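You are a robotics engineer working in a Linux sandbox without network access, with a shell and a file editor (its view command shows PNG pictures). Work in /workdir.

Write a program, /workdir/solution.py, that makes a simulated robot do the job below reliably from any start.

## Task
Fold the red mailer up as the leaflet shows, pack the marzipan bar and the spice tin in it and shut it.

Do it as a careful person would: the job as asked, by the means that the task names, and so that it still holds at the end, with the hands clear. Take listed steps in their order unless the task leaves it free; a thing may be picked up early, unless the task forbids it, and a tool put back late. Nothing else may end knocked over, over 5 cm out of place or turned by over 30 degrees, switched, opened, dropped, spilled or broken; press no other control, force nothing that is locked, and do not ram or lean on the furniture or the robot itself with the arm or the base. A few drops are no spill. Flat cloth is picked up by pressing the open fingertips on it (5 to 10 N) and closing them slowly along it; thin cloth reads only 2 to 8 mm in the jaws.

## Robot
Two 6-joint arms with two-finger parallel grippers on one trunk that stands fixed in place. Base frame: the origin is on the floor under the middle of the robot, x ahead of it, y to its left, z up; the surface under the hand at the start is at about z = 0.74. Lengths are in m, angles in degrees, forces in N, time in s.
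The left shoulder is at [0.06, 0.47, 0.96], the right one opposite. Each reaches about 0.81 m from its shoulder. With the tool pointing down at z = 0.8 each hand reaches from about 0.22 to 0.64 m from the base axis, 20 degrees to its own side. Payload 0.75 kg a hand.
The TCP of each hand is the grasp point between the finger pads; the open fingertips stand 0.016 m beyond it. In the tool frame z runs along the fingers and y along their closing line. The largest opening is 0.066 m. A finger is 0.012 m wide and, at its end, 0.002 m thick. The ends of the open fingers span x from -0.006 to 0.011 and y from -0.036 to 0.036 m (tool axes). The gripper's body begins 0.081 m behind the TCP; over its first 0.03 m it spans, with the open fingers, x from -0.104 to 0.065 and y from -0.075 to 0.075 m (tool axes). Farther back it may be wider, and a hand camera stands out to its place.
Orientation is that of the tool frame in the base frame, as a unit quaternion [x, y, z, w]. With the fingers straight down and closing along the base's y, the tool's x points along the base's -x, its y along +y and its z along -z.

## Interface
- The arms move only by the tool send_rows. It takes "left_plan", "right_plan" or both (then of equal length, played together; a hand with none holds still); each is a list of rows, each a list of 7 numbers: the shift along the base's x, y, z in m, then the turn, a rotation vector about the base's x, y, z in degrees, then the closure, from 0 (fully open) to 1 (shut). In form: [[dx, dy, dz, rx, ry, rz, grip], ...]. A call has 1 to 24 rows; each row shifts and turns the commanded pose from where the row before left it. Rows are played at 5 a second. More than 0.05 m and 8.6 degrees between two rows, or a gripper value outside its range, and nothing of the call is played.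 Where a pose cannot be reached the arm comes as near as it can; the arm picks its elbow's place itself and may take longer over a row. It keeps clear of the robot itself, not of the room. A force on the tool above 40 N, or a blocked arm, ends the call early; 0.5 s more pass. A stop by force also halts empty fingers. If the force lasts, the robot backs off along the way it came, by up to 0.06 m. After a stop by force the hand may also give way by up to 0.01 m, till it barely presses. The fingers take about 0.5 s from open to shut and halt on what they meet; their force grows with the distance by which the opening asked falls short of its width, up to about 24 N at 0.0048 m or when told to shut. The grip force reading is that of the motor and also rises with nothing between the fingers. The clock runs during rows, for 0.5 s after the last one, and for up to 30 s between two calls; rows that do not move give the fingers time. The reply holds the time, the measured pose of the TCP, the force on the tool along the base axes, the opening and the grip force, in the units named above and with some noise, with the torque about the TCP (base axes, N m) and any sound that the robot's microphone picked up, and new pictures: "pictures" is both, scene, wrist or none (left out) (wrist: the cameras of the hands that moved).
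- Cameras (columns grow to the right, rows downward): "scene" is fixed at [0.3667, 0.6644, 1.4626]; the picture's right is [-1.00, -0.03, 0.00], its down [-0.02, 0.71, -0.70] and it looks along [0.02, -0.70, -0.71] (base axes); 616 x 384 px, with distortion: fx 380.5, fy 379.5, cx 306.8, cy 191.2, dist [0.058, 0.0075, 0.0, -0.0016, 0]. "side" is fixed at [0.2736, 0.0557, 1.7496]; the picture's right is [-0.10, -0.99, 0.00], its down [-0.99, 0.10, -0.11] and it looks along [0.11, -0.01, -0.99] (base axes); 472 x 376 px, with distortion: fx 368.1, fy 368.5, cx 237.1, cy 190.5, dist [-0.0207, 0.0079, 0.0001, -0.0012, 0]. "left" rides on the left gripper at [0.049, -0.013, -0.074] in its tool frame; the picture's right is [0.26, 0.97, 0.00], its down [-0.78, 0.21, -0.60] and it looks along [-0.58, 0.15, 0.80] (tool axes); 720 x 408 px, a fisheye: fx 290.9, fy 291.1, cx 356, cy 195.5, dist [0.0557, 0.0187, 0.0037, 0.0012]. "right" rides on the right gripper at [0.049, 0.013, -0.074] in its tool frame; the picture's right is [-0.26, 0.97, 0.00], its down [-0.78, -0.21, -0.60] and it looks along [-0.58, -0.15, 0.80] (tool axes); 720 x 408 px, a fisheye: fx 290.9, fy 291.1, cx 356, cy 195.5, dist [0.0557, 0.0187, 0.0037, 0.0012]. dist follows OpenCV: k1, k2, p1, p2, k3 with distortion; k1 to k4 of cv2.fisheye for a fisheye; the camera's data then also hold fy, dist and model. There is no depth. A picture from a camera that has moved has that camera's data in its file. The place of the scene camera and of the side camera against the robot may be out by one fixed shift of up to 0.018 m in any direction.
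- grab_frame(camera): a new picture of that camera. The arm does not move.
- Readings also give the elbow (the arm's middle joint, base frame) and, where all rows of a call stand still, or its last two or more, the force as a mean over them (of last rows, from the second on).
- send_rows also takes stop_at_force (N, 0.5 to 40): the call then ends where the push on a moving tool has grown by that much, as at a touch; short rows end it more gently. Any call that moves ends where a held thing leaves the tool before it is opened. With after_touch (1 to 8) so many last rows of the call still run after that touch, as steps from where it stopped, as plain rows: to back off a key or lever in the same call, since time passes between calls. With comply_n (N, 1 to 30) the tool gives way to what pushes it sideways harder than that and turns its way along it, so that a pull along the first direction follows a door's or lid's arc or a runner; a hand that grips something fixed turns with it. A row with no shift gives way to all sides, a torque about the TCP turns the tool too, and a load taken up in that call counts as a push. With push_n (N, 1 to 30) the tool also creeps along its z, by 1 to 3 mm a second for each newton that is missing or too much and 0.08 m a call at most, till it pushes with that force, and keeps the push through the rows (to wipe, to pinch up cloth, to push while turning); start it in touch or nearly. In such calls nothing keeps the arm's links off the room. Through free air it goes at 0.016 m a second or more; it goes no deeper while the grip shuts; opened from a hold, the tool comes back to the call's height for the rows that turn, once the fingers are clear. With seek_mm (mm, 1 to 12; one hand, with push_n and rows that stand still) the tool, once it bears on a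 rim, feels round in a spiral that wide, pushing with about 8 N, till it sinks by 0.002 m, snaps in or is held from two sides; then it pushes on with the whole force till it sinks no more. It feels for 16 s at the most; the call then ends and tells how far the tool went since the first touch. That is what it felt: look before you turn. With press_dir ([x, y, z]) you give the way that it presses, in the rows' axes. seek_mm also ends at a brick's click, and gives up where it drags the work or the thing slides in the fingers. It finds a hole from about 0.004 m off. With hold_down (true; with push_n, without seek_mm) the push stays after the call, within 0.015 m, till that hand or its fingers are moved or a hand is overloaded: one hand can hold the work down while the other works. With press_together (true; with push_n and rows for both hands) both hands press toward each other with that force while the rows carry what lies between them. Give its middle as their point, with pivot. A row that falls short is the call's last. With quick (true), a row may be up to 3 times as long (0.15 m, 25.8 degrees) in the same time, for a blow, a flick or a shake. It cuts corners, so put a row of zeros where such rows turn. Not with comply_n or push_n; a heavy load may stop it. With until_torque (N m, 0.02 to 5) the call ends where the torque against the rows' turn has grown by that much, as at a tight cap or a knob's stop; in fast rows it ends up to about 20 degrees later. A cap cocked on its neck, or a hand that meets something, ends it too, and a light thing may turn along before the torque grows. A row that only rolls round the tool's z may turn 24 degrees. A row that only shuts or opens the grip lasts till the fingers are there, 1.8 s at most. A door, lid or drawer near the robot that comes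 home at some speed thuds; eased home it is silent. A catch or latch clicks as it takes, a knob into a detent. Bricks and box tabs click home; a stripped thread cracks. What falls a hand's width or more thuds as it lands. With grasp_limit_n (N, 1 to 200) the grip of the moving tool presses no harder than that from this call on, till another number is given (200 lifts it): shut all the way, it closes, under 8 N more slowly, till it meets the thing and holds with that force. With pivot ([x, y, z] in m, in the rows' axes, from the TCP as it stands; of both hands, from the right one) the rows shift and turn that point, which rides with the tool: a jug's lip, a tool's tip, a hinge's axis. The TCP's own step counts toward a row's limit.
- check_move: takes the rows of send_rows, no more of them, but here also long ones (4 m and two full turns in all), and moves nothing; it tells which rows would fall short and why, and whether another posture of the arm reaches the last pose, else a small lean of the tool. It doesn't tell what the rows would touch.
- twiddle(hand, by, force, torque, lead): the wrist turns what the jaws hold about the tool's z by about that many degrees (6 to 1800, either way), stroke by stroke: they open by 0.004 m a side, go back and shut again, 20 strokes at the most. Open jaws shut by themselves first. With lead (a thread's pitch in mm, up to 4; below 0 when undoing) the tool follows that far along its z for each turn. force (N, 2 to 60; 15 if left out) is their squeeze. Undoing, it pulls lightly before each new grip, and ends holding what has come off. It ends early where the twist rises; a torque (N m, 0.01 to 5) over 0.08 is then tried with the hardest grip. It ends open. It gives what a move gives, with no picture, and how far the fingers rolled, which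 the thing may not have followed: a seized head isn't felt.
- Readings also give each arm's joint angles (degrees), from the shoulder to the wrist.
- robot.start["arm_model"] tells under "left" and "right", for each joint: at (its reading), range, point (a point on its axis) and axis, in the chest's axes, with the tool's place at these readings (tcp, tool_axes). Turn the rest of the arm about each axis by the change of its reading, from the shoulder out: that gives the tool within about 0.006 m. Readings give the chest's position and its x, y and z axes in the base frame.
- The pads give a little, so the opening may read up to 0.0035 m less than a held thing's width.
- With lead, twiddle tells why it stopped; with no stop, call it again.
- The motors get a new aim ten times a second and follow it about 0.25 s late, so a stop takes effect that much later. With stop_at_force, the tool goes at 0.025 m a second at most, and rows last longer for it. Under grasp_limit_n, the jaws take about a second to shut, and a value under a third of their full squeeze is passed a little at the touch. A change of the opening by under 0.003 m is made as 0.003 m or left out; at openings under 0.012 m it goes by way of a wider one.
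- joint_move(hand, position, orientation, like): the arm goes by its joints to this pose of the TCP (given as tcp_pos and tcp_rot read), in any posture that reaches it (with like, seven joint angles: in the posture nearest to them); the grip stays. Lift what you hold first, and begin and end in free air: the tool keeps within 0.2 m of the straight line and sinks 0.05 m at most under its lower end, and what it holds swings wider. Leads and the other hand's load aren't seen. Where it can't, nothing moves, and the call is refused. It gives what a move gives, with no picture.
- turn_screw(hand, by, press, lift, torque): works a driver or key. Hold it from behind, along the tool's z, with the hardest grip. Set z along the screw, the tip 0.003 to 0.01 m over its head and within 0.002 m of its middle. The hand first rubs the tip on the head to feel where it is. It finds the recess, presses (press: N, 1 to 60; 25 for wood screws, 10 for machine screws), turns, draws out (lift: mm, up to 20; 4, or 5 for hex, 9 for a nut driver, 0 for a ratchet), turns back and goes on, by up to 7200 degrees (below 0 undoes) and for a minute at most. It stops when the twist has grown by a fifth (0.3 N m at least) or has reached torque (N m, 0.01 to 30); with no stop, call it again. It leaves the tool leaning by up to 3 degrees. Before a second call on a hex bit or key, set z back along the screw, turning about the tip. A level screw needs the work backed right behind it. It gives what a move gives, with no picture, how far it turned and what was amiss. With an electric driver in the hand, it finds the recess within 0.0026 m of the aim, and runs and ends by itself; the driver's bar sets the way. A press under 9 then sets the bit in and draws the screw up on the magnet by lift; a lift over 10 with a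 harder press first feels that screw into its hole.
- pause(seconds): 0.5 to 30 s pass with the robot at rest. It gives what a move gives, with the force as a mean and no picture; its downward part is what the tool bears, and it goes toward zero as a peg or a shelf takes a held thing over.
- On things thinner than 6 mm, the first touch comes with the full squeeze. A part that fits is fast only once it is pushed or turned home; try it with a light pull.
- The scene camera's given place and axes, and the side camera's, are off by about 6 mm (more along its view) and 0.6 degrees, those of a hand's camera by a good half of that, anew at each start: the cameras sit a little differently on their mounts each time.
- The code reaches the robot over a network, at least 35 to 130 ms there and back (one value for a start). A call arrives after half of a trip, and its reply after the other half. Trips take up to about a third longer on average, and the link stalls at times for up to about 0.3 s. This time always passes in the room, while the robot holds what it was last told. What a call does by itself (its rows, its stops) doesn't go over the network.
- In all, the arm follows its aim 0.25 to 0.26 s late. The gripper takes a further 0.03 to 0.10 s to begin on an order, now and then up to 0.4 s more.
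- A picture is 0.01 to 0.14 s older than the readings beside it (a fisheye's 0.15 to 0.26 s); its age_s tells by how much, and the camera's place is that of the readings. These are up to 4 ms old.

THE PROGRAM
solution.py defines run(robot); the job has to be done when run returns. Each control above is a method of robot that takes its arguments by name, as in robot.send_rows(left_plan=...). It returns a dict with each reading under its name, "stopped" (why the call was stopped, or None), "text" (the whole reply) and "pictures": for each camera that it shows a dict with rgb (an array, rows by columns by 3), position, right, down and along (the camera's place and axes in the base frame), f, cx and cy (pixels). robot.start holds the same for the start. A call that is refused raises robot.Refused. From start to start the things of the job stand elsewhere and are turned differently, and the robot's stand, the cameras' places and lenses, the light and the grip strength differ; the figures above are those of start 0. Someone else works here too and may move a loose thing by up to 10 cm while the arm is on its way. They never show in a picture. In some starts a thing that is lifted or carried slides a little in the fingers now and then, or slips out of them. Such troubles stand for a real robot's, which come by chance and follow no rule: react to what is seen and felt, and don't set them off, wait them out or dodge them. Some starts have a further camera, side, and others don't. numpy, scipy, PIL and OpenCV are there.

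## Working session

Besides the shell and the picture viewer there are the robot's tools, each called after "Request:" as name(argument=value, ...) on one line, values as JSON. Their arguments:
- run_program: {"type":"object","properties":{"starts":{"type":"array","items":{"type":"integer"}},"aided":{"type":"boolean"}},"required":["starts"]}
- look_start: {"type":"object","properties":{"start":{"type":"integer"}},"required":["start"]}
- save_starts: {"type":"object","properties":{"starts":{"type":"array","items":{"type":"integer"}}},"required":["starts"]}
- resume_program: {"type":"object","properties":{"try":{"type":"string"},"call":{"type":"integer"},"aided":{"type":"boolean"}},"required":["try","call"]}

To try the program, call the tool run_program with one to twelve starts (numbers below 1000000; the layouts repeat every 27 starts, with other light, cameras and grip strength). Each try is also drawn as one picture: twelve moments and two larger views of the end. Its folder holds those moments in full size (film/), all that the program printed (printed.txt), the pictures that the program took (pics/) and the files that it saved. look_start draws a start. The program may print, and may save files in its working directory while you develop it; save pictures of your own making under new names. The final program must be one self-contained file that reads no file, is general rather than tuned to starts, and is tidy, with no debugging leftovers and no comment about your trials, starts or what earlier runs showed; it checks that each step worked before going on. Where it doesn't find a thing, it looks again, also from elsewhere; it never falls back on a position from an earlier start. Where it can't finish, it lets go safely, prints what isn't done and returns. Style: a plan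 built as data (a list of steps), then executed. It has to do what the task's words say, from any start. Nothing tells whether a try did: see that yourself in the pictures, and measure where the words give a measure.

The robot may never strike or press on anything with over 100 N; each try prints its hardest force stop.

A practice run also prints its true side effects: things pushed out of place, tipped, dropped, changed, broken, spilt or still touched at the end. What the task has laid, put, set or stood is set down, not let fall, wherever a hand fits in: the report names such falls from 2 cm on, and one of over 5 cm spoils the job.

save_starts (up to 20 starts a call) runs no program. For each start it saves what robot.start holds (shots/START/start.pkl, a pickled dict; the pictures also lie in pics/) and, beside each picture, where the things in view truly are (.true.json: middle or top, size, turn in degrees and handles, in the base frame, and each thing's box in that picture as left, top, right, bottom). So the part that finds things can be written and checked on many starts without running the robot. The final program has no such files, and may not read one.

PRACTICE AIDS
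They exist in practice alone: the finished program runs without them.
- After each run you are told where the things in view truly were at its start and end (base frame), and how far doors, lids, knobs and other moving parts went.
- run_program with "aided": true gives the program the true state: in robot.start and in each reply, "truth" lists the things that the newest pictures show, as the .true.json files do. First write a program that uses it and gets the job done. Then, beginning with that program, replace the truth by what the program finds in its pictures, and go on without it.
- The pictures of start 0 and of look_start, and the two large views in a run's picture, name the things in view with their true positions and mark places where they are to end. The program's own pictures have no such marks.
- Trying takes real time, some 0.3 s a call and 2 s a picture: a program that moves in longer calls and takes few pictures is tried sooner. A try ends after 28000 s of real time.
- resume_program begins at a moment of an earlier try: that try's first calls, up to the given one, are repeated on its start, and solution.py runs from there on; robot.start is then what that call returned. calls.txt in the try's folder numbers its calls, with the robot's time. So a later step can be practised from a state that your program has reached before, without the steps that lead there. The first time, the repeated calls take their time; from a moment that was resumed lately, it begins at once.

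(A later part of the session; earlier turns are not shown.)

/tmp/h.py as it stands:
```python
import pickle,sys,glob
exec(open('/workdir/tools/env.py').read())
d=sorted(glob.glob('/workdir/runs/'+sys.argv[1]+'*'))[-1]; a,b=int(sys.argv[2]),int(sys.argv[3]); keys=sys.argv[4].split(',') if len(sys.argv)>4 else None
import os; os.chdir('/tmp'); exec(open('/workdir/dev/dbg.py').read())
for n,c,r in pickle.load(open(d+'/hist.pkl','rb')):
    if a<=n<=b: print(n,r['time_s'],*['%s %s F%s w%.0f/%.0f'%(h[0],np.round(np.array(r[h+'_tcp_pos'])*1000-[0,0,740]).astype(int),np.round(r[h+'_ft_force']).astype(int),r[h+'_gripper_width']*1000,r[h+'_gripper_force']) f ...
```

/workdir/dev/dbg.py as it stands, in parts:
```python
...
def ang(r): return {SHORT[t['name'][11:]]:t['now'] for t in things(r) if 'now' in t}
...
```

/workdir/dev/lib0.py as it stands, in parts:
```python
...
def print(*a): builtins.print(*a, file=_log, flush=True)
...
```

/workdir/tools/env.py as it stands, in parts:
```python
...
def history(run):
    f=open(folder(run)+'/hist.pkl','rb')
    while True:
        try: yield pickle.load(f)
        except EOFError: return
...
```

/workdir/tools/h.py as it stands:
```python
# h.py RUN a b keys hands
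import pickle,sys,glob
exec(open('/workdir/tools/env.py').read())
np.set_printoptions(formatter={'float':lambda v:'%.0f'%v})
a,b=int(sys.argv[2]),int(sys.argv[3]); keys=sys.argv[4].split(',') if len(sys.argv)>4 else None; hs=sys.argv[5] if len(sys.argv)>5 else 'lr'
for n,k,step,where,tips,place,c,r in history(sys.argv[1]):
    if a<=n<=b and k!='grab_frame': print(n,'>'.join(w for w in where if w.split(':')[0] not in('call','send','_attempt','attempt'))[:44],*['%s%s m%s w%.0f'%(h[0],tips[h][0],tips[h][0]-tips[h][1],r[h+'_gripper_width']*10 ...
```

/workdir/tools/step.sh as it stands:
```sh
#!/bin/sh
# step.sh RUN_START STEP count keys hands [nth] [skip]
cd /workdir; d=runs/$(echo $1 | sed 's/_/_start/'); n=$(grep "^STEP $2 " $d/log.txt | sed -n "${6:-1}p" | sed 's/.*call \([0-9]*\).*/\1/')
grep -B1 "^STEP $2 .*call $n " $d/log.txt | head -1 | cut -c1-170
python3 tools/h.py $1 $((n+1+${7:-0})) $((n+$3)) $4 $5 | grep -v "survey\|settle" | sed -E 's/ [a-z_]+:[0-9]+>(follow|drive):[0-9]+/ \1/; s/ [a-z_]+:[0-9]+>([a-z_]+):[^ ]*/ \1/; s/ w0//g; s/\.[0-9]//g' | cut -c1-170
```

View /workdir/runs/060_start33/film.png

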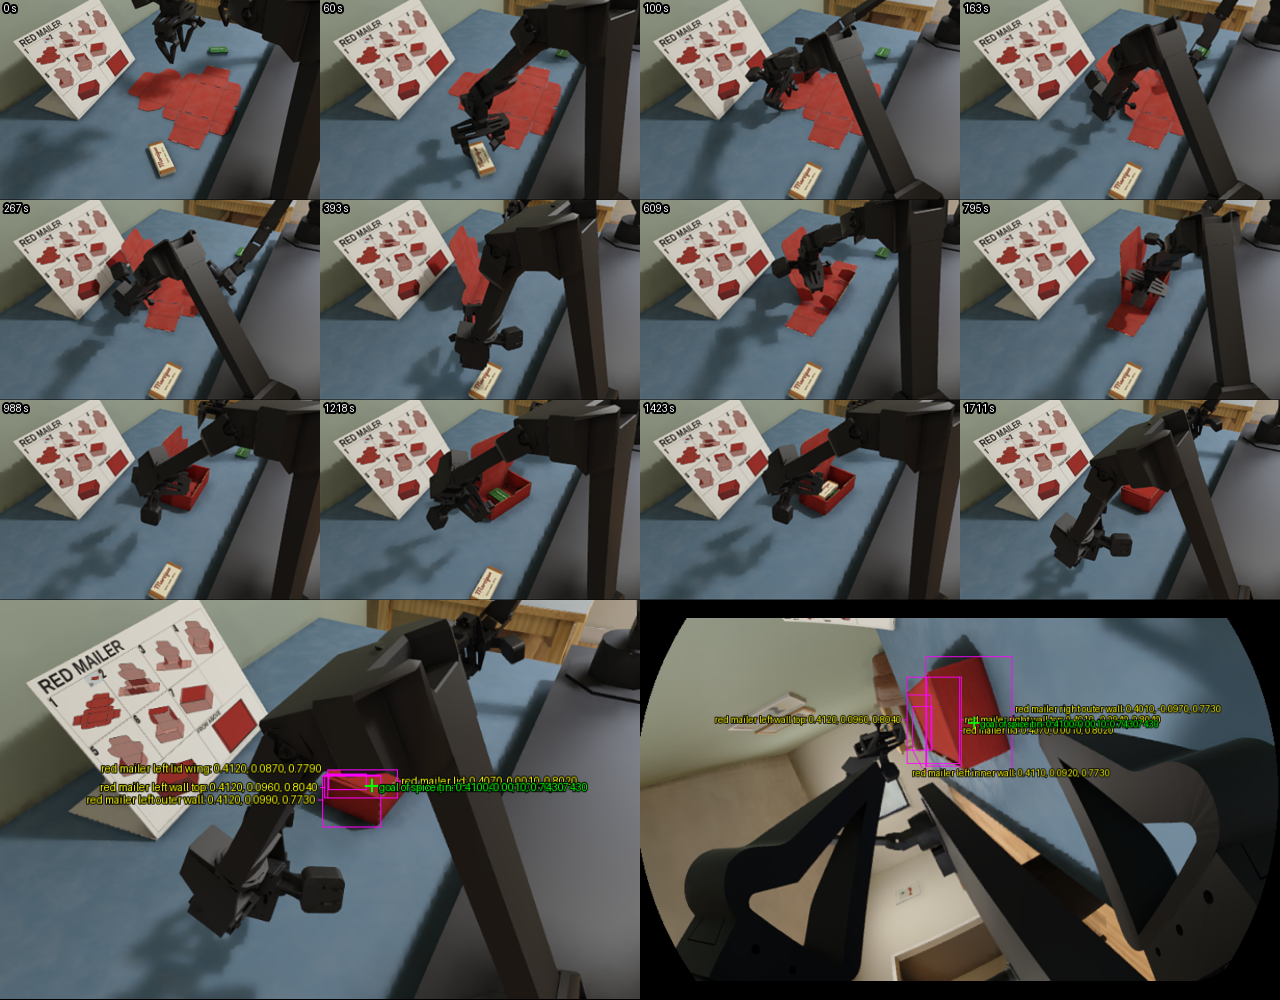

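```bash
cd /workdir && python3 - <<'EOF'
exec(open('/workdir/tools/env.py').read())
for run in ('060_33','057_24','060_36'):
    last=0; print(run)
    for h in history(run):
        a=ang(h[7])
        if 'Lw' in a and abs(a['Lw']-last)>9 and 'wing in' not in h[2]:
            last=a['Lw']; print('  ',h[0],h[2][:22],'>'.join(w.split(':')[0] for w in h[3][:3]),'Lw %.0f'%last,'l',h[4]['left'][0].round(),'r',h[4]['right'][0].round(),'B',a.get('B'))
EOF
tools/step.sh 060_37 12 22 Lo,Lt,Li,B,lid left,right | cut -c1-170
```

```text
060_33
   64 raise the back wall raise_back>open_wing>follow Lw 48 l [185.0 87.0 39.0] r [176.0 -45.0 4.0] B -0.0
   65 raise the back wall raise_back>open_wing>follow Lw 21 l [189.0 110.0 35.0] r [176.0 -45.0 4.0] B -0.0
   70 raise the back wall raise_back>open_wing>follow Lw 60 l [178.0 72.0 31.0] r [175.0 -45.0 4.0] B -0.0
   71 raise the back wall raise_back>open_wing>follow Lw 35 l [189.0 96.0 32.0] r [176.0 -45.0 4.0] B -0.0
   524 roll the left side in  roll_side>drive>send Lw 95 l [-9.0 73.0 64.0] r [8.0 -29.0 4.0] B 87.5
   597 pack the marzipan bar pack>carry>follow Lw 129 l [4.0 0.0 81.0] r [-57.0 -259.0 156.0] B 89.2
   603 pack the marzipan bar withdraw>retrace>send Lw 90 l [-33.0 196.0 103.0] r [-57.0 -259.0 157.0] B 89.1
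   632 pack the marzipan bar pack>carry>follow Lw 126 l [2.0 1.0 78.0] r [-58.0 -260.0 151.0] B 89.2
   638 pack the marzipan bar withdraw>retrace>send Lw 90 l [-41.0 192.0 106.0] r [-58.0 -260.0 151.0] B 89.2
   669 pack the marzipan bar pack>carry>follow Lw 128 l [2.0 2.0 79.0] r [-59.0 -257.0 155.0] B 89.2
   675 pack the marzipan bar withdraw>retrace>send Lw 90 l [-50.0 183.0 105.0] r [-58.0 -257.0 156.0] B 89.1
057_24
   85 raise the back wall raise_back>open_wing>follow Lw 34 l [188.0 97.0 39.0] r [176.0 -45.0 3.0] B -0.0
   86 raise the back wall raise_back>open_wing>follow Lw 14 l [186.0 112.0 30.0] r [175.0 -45.0 3.0] B -0.0
   97 raise the back wall raise_back>drive>send Lw 25 l [171.0 79.0 38.0] r [-31.0 -43.0 4.0] B 3.4
   102 raise the back wall raise_back>drive>send Lw 14 l [90.0 73.0 81.0] r [-30.0 -42.0 4.0] B 48.3
   501 bend the left side at  bend_knee>drive>send Lw 24 l [16.0 155.0 66.0] r [-12.0 110.0 4.0] B 86.6
   504 bend the left side at  bend_knee>follow>send Lw 14 l [1.0 209.0 71.0] r [-11.0 110.0 4.0] B 87.8
   555 roll the left side in  survey>survey>look_from Lw 70 l [-4.0 167.0 188.0] r [-5.0 -165.0 183.0] B 89.0
   630 roll the left side in  roll_side>drive>send Lw 96 l [-8.0 94.0 71.0] r [8.0 -30.0 3.0] B 89.9
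   634 roll the left side in  roll_side>drive>send Lw 84 l [-6.0 74.0 58.0] r [8.0 -30.0 3.0] B 89.1
   635 roll the left side in  roll_side>drive>send Lw 100 l [-5.0 72.0 55.0] r [8.0 -31.0 3.0] B 89.1
   640 roll the left side in  survey>survey>look_from Lw 54 l [-3.0 164.0 189.0] r [-5.0 -164.0 185.0] B None
   668 roll the left side in  roll_side>drive>send Lw 92 l [-6.0 115.0 64.0] r [9.0 -30.0 4.0] B 89.1
   744 pack the marzipan bar pack>set_down>carry Lw 105 l [14.0 -16.0 48.0] r [-57.0 -259.0 155.0] B 84.5
   747 pack the marzipan bar pack>set_down>follow Lw 86 l [-14.0 -10.0 119.0] r [-57.0 -258.0 156.0] B 88.9
   1138 shut the lid shut_lid>follow>send Lw 95 l [-26.0 97.0 65.0] r [-59.0 -23.0 119.0] B None
060_36
   84 raise the back wall raise_back>open_wing>follow Lw 46 l [185.0 88.0 39.0] r [174.0 -44.0 3.0] B -0.0
   85 raise the back wall raise_back>open_wing>follow Lw 20 l [186.0 108.0 32.0] r [174.0 -44.0 3.0] B -0.0
   93 raise the back wall raise_back>open_wing>follow Lw 57 l [177.0 76.0 31.0] r [174.0 -43.0 3.0] B -0.0
   94 raise the back wall raise_back>open_wing>follow Lw 27 l [186.0 101.0 32.0] r [174.0 -43.0 3.0] B -0.0
   544 roll the left side in  roll_side>drive>send Lw 74 l [-16.0 78.0 78.0] r [11.0 -30.0 4.0] B 85.2
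   710 bend the tuck flap fold_tuck>approach>swing Lw 89 l [-10.0 184.0 105.0] r [55.0 -192.0 172.0] B None
  survey 457 place [411.3 -4.0 3.8] err [1.3 1.0 -0.2] t0 F=88/? B=88/? Rfe=92/90 Rbe=89/90 Ro=90/90 Rt=90/82 Ri=90/98
458 get_under l[-14 251 89] m[11 3 54] r[-3 -159 104] m[-19 -134 -39] (410,-5,741 y4 t0) Lo=0 Lt=0 Li=-0 lid=-0
459 get_under l[-23 247 37] m[2 -1 2] r[15 -24 144] m[-1 1 2] (410,-5,741 y4 t0) Lo=0 Lt=0 Li=-0 B=87 lid=-0
462 get_under l[-26 236 4] m[-1 -0 -0] r[102 -24 130] m[0 1 -2] (413,-4,760 y4 t19) Lo=0 Lt=0 Li=-0 B=87 lid=-0
463 get_under l[-24 221 3] m[1 1 -1] r[102 -24 131] m[0 1 -2] (414,-5,760 y4 t19) Lo=0 Lt=0 Li=-0 B=87 lid=-0
464 get_under l[-24 221 3] m[1 1 -1] r[16 -23 141] m[-0 2 -1] (413,-5,759 y4 t18) Lo=1 Lt=0 Li=-0 lid=-0
465 swing l[-24 221 3] m[1 1 -1] r[-17 38 95] m[2 -0 0] (435,-12,757 y2 t16) Lo=1 Lt=0 Li=-0 B=87 lid=-0
466 hold l[-23 221 3] m[2 1 -1] r[-10 81 5] m[-1 -1 -0] (420,-6,741 y-3 t0) Lo=0 Lt=0 Li=-0 B=88 lid=-0
467 drive l[-26 214 20] m[-1 1 0] r[-10 81 5] m[-1 -1 -0] (420,-6,741 y-3 t0) Lo=0 Lt=0 Li=-0 B=88 lid=-0
468 drive l[-24 206 36] m[1 -0 -1] r[-10 81 5] m[-1 -1 -0] (420,-6,741 y-3 t0) Lo=0 Lt=0 Li=-0 B=88 lid=-0
469 drive l[-21 195 52] m[1 -0 0] r[-10 81 5] m[-1 -1 -0] (420,-6,741 y-3 t0) Lo=0 Lt=0 Li=-0 B=88 lid=-0
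470 drive l[-18 181 65] m[-1 -0 -1] r[-10 81 5] m[-1 -1 -1] (420,-6,741 y-3 t0) Lo=0 Lt=0 Li=-0 B=88 lid=-0
471 drive l[-14 166 78] m[-1 -0 1] r[-10 81 5] m[-1 -1 -1] (420,-6,741 y-3 t0) Lo=0 Lt=0 Li=-0 B=88 lid=-0
472 drive l[-12 151 88] m[-0 1 1] r[-10 81 5] m[-1 -1 -0] (420,-6,741 y-3 t0) Lo=0 Lt=0 Li=-0 B=88 lid=-0
473 drive l[-10 134 96] m[-0 0 -0] r[-10 82 5] m[-1 -0 -0] (420,-6,741 y-3 t0) Lo=0 Lt=0 Li=-0 B=88 lid=-0
474 follow l[-14 264 95] m[1 1 -1] r[-10 82 5] m[-1 -0 -1] (420,-6,741 y-3 t0) Lo=0 Lt=0 Li=-0 B=88 lid=-0
475 release l[-14 264 95] m[1 1 -1] r[-10 82 8] m[-1 0 -3] (421,-5,741 y-3 t0) Lo=0 Lt=0 Li=-0 B=88 lid=-0
476 release l[-14 265 95] m[1 1 -1] r[-19 36 102] m[0 3 -2] (420,-5,741 y-2 t0) Li=-0 B=88 lid=-0
```

```bash
cd /workdir; wc -l src/*.py; ls tools dev backup
```

```text
  135 src/a_geom.py
  131 src/b_card.py
  308 src/c_track.py
  193 src/d_find.py
  308 src/e_rig.py
  211 src/f_work.py
  357 src/g_fold.py
  139 src/h_pack.py
  120 src/i_plan.py
 1902 total
backup:
dev
src
src_ctx10
src_ctx11a
src_ctx12a
src_ctx12b
src_ctx7
src_ctx8
src_ctx9
steps_ctx7.py

dev:
blank.py
cam.py
dbg.py
dbg_old.py
e1.py
e2.py
e3.py
e4.py
e5.py
e6.py
e7.py
kin.py
lib0.py
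o.py
p1.py
st.py
state.py
steps.py
tips.py
x1.py
x2.py
x3.py
x4.py
x5.py
x6.py

tools:
check.py
common.py
d.sh
dry.py
dry2.py
env.py
f.py
h.py
items.py
lg.sh
load.py
mk.sh
q.py
refit.py
s.py
st.py
state.py
step.sh
syn.py
t1.py
t2.py
t3.py
t4.py
t5.py
tips.py
v.sh
```

```bash
cd /workdir; cat src/i_plan.py src/h_pack.py
```

```text
# ---------------------------------------------------------------- the plan

class Step:
    """What is done, where the mailer has to stand for it, and how its creases are to stand afterwards.

    folds gives a crease's least, likely and greatest angle; stirs names creases that may move along; needs names
    earlier steps that are done again if a failure has undone them."""

    def __init__(self, name, action, *arguments, place=None, folds=None, stirs=(), needs=()):
        self.name, self.action, self.arguments, self.place, self.needs = name, action, arguments, place, needs
        self.folds = folds or {}
        self.creases = [crease for crease in (*self.folds, *stirs) if crease in CREASES]

    def likely(self):
        angles = {crease: likely for crease, (_, likely, _) in self.folds.items()}
        for side in HANDS:
            if side + ' knee' in angles:
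                angles.update(rolled(side, angles[side + ' outer'], angles.pop(side + ' knee')))
        return angles

    def amiss(self, angles):
        return [f'the {crease} stands at {bend_of(angles, crease):.0f} degrees'
                for crease, (least, _, most) in self.folds.items() if not least <= bend_of(angles, crease) <= most]


NEAR, FAR, MIDWAY, CENTRAL, LAST = (345, 0, 6), (478, 0, 17), (421, 0, 0), (413, 0, 0), (404, 0, -2)
TRIES = 5


def ears_of(hand):
    return [f'{hand} back ear', f'{hand} front ear']


def side_steps(hand):
    outer, knee, walls = hand + ' outer', hand + ' knee', ['back', 'front', *ears_of(hand)]
    lift = Step(f'lift the {hand} side', lift_side, hand, place=CENTRAL, stirs=walls,
                folds={outer: (-9, 16, 60), knee: (10, 27, 140)})
    ready = [Step(f'bend the {hand} side at its top', bend_knee, hand, place=CENTRAL, stirs=walls,
                  folds={outer: (-9, 12, 99), knee: (48, 62, 190)})]
    if hand == 'right':
        ready.append(Step('stand both walls upright', stand_walls, place=CENTRAL, stirs=[outer],
                          folds={'back': (82, 88, 99), 'front': (79, 85, 99)}))
    roll = Step(f'roll the {hand} side in and lock it', roll_side, hand, place=CENTRAL, needs=ready,
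                folds={outer: (82, 90, 98), knee: (160, 180, 200), **dict.fromkeys(walls, (60, 89, 120))})
    return [lift, *ready, roll]


PLAN = [
    Step('find the blank', calibrate),
    Step('set the spice tin aside', park, TIN),
    Step('set the marzipan bar aside', park, BAR),
    Step('raise the back wall', raise_back, place=NEAR, stirs=['lid'],
         folds={'back': (43, 51, 100), 'left wing': (-9, 14, 70)}),
    Step('fold the back wall up', fold_back, place=FAR, stirs=['lid', 'left back ear', 'right back ear'],
         folds={'back': (79, 87, 110)}),
    Step('fold the front wall up', fold_front, place=FAR, stirs=['back', 'left front ear', 'right front ear'],
         folds={'front': (77, 84, 110)}),
    *(Step(f'fold the {hand} ears in', fold_ears, hand, place=MIDWAY, stirs=['back', 'front'],
           folds=dict.fromkeys(ears_of(hand), (80, 97, 130))) for hand in ('right', 'left')),
    *side_steps('right'),
    *side_steps('left'),
    Step('pack the spice tin', pack, TIN, stirs=['back']),
    Step('pack the marzipan bar', pack, BAR, stirs=['back']),
    *(Step(f'fold the {hand} wing in', fold_wing, hand, place=LAST, stirs=['lid'],
           folds={f'{hand} wing': (84, 94, 125)}) for hand in HANDS),
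    Step('bend the tuck flap', fold_tuck, place=LAST, stirs=['lid'], folds={'tuck': (35, 49, 100)}),
    Step('shut the lid', shut_lid, place=LAST, folds={'lid': (85, 91, 100), 'tuck': (70, 88, 110)}),
]


def attempt(rig, step):
    """Tries a step once and looks at what has come of it; gives what is still amiss."""
    amiss, before = [], deepcopy(rig.estimate)
    try:
        if step.place:
            bring(rig, np.array(step.place))
            before = deepcopy(rig.estimate)
        step.action(rig, *step.arguments)
    except Trouble as trouble:
        amiss.append(str(trouble))
        withdraw(rig)
    if step.creases or amiss and step.action is not calibrate:
        after = deepcopy(rig.estimate)
        for crease, angle in step.likely().items():
            after.expect(crease, angle, 5)
        guesses = [before, after] if amiss else [after, before]
        rig.estimate = guesses[0]
        try:
            survey(rig, step.creases, guesses, lambda angles: amiss or step.amiss(angles))
        except Trouble as trouble:
            amiss.append(str(trouble))
            withdraw(rig)
    return amiss or step.amiss(rig.estimate.angles)


def carry_out(rig, plan):
    """Does the steps in their order; gives those that are not done."""
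    to_do, failures = list(plan), dict.fromkeys(PLAN, 0)
    while to_do and failures[to_do[0]] < TRIES:
        step = to_do[0]
        rig.failures = failures[step]
        amiss = attempt(rig, step)
        if amiss:
            print(f'{step.name}: {"; ".join(amiss)}')
            failures[step] += 1
            to_do[:0] = [earlier for earlier in step.needs if earlier.amiss(rig.estimate.angles)]
        else:
            to_do.remove(step)
    return to_do


def run(robot):
    rig = Rig(robot)
    left_over = carry_out(rig, PLAN)
    if left_over:
        print('Not done:', ', '.join(step.name for step in left_over))
    else:
        print('The mailer is folded, packed and shut.')


# ---------------------------------------------------------------- packing

def grasp_of(lean):
    """The tool's pose in an item's axes, leaning so far along its length."""
    return spin(-Y * lean, 5 * Z) @ tool_at(5 * Z, -Z, X)


def strain(rig, hand, poses):
    """By how much a hand, at these poses, is short of room around it and in its joints."""
    q = np.array([rig.estimate.joints(hand, pose) for pose in poses])
    panels, others = solids(rig.estimate.placed()), hand_balls(rig.tool(other(hand)), FULL_OPENING)
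    room = np.array([room_around(hand_balls(pose, FULL_OPENING), others, panels)[1:] for pose in poses])
    short = np.c_[15 - room, abs(q[:, [3, 5]]) - 155, q[:, 4] - 112, 28 - q[:, 2]].clip(0).max(0)
    turns = abs(np.diff(q[:, 5]))
    return short.sum() + turns.sum() / 60 + 100 * (turns.max() > 120)


def locate(rig, item):
    """The x, y and yaw of an item, looked for from one place after another."""
    views = []
    for x, y in ((360, 330), (360, 450), (340, 210), (480, 330), (330, 90)):
        rig.swing({item.hand: aim_in(np.eye(4), item.hand, tool_at([x, y, 1000], -Z, Y), FULL_OPENING)})
        views = views[-1:] + [rig.look(item.hand)]
        place = find_item(rig.estimate, views, item)
        if place is not None:
            return place
    raise Trouble(f'the {item.name} is not to be seen')


def holds(rig, item):
    return abs(rig.width[item.hand] - item.size[1]) < 5


def take_up(rig, item, place, leans, way):
    """Homes in on an item and grips it in the way that suits its poses on the way; gives the grasp and those poses."""
    hand = item.hand

    def at(height):
        return Aim(standing(*place, height) @ grasp, FULL_OPENING)

    def cost(choice):
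        return strain(rig, hand, [pose @ grasp_of(choice[1]) for pose in way(choice[0])]) + abs(choice[1]) / 8

    for _ in range(5):
        place, lean = min(((place + turn * Z, lean) for turn in range(-360, 361, 180) for lean in leans), key=cost)
        grasp = grasp_of(lean)
        rig.swing({hand: at(75)})
        for height, lower in ((75, 26), (26, 0)):
            seen = find_item(rig.estimate, [rig.look(hand)], item)
            if seen is None:
                raise Trouble(f'the {item.name} is not where it was')
            seen[2] += 180 * round((place[2] - seen[2]) / 180)
            if np.linalg.norm(seen - place) > 14:
                rig.follow({hand: [at(75)]}, pace=12)
                place = seen
                break
            place = seen
            rig.follow({hand: [at(height), at(lower)]}, pace=9)
            rig.settle([hand] if lower else [])
        else:
            rig.grip(hand, 0, grasp_limit_n=item.squeeze)
            if holds(rig, item):
                return grasp, way(place)
            raise Trouble(f'the fingers have not found the {item.name}')
    raise Trouble(f'the {item.name} does not keep still')


def carry(rig, item, grasp, poses, pace):
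    """Takes a held item through these poses; a hand that loses it is to leave straight upward."""
    hand = item.hand
    try:
        rig.follow({hand: [Aim(pose @ grasp, 0) for pose in poses]}, pace=pace)
        if not holds(rig, item):
            raise Trouble(f'the {item.name} has slipped out')
    except Trouble:
        if not holds(rig, item):
            rig.relax()
            rig.follow({hand: [above(Aim(rig.tool(hand), 0), 50)]}, pace=10)
            rig.trail[hand] = []
        raise


def set_down(rig, item, grasp, pose, opening):
    """Lowers a held item to this pose, allowing for any slide in the fingers, and lets go."""
    hand = item.hand
    rig.settle([hand])
    slid = apply(find_held(rig.estimate, *confirm(rig, [hand]), item, grasp), TIP) - apply(grasp, TIP)
    grasp = shift(slid) @ grasp
    carry(rig, item, grasp, [shift(8 * Z) @ pose, pose], 4)
    rig.follow({hand: [moved(rig.aimed(hand), force=-1.5 * Z)]})
    rig.grip(hand, opening, grasp_limit_n=200)
    rig.follow({hand: [above(rig.aimed(hand), 90)]}, pace=12)
    rig.trail[hand] = []


def park(rig, item):
    """Sets an item aside, clear of where the hands will work."""
    goal = np.array([300, 375 * item.side, 90 * item.side])

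    def way(place):
        return [standing(*place)] + [standing(*between, 14) for between in np.linspace(place, goal, 6)]

    grasp, poses = take_up(rig, item, locate(rig, item), (0, 15, -15, 28, -28), way)
    carry(rig, item, grasp, poses[1:], 10)
    set_down(rig, item, grasp, standing(*goal), FULL_OPENING)
    place = find_item(rig.estimate, [rig.look(item.hand)], item)
    if place is None or np.hypot(*(place - goal)[:2]) > 40:
        raise Trouble(f'the {item.name} has not been set aside')


def pack(rig, item):
    """Lays an item in the middle of the mailer; the hand leans away from the lid and goes round its wing."""
    box, turn = rig.estimate.box, rig.estimate.place[2]
    clear = min(-25, -55 * sin(rig.estimate.angles[item.hand + ' wing']))

    def in_box(rise, x=0, y=0):
        height = item.height + rise + item.size[1] / 2 * sin(item.tilt)
        return box @ shift([item.x + x, y, height]) @ spin(-Y * item.tilt, 5 * Z) @ spin(Z * item.yaw)

    def way(place):
        near = [*apply(box, [clear, 170 * item.side, 0])[:2], turn + item.yaw]
        return ([standing(*place)] + [standing(*between, 105) for between in np.linspace(place, near, 5)]
                + [in_box(100 - item.height, x, y * item.side) for x, y in ((clear, 130), (clear + 12, 20), (-8, 0))])

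    def corners(place):
        return apply(inverse(box) @ standing(*place), item.corners)[:, :2]

    rig.swing({other(item.hand): rig.aim(other(item.hand), stance([-60, 260, 150], -90, 60), FULL_OPENING)})
    place = locate(rig, item)
    if (abs(corners(place).mean(0)) > [60, 100]).any():
        grasp, poses = take_up(rig, item, place, [item.lean], way)
        carry(rig, item, grasp, poses[1:] + [in_box(18)], 12)
        set_down(rig, item, grasp, in_box(0), min(FULL_OPENING, item.size[1] + 12))
    views = approach(rig, {item.hand: above(Aim(in_box(0) @ grasp_of(item.lean), FULL_OPENING), 90)})
    place = find_item(rig.estimate, views, item, item.height)
    if place is None or (abs(corners(place) - [3, 0]) > [56, 82]).any():
        raise Trouble(f'the {item.name} does not lie in the mailer')
```

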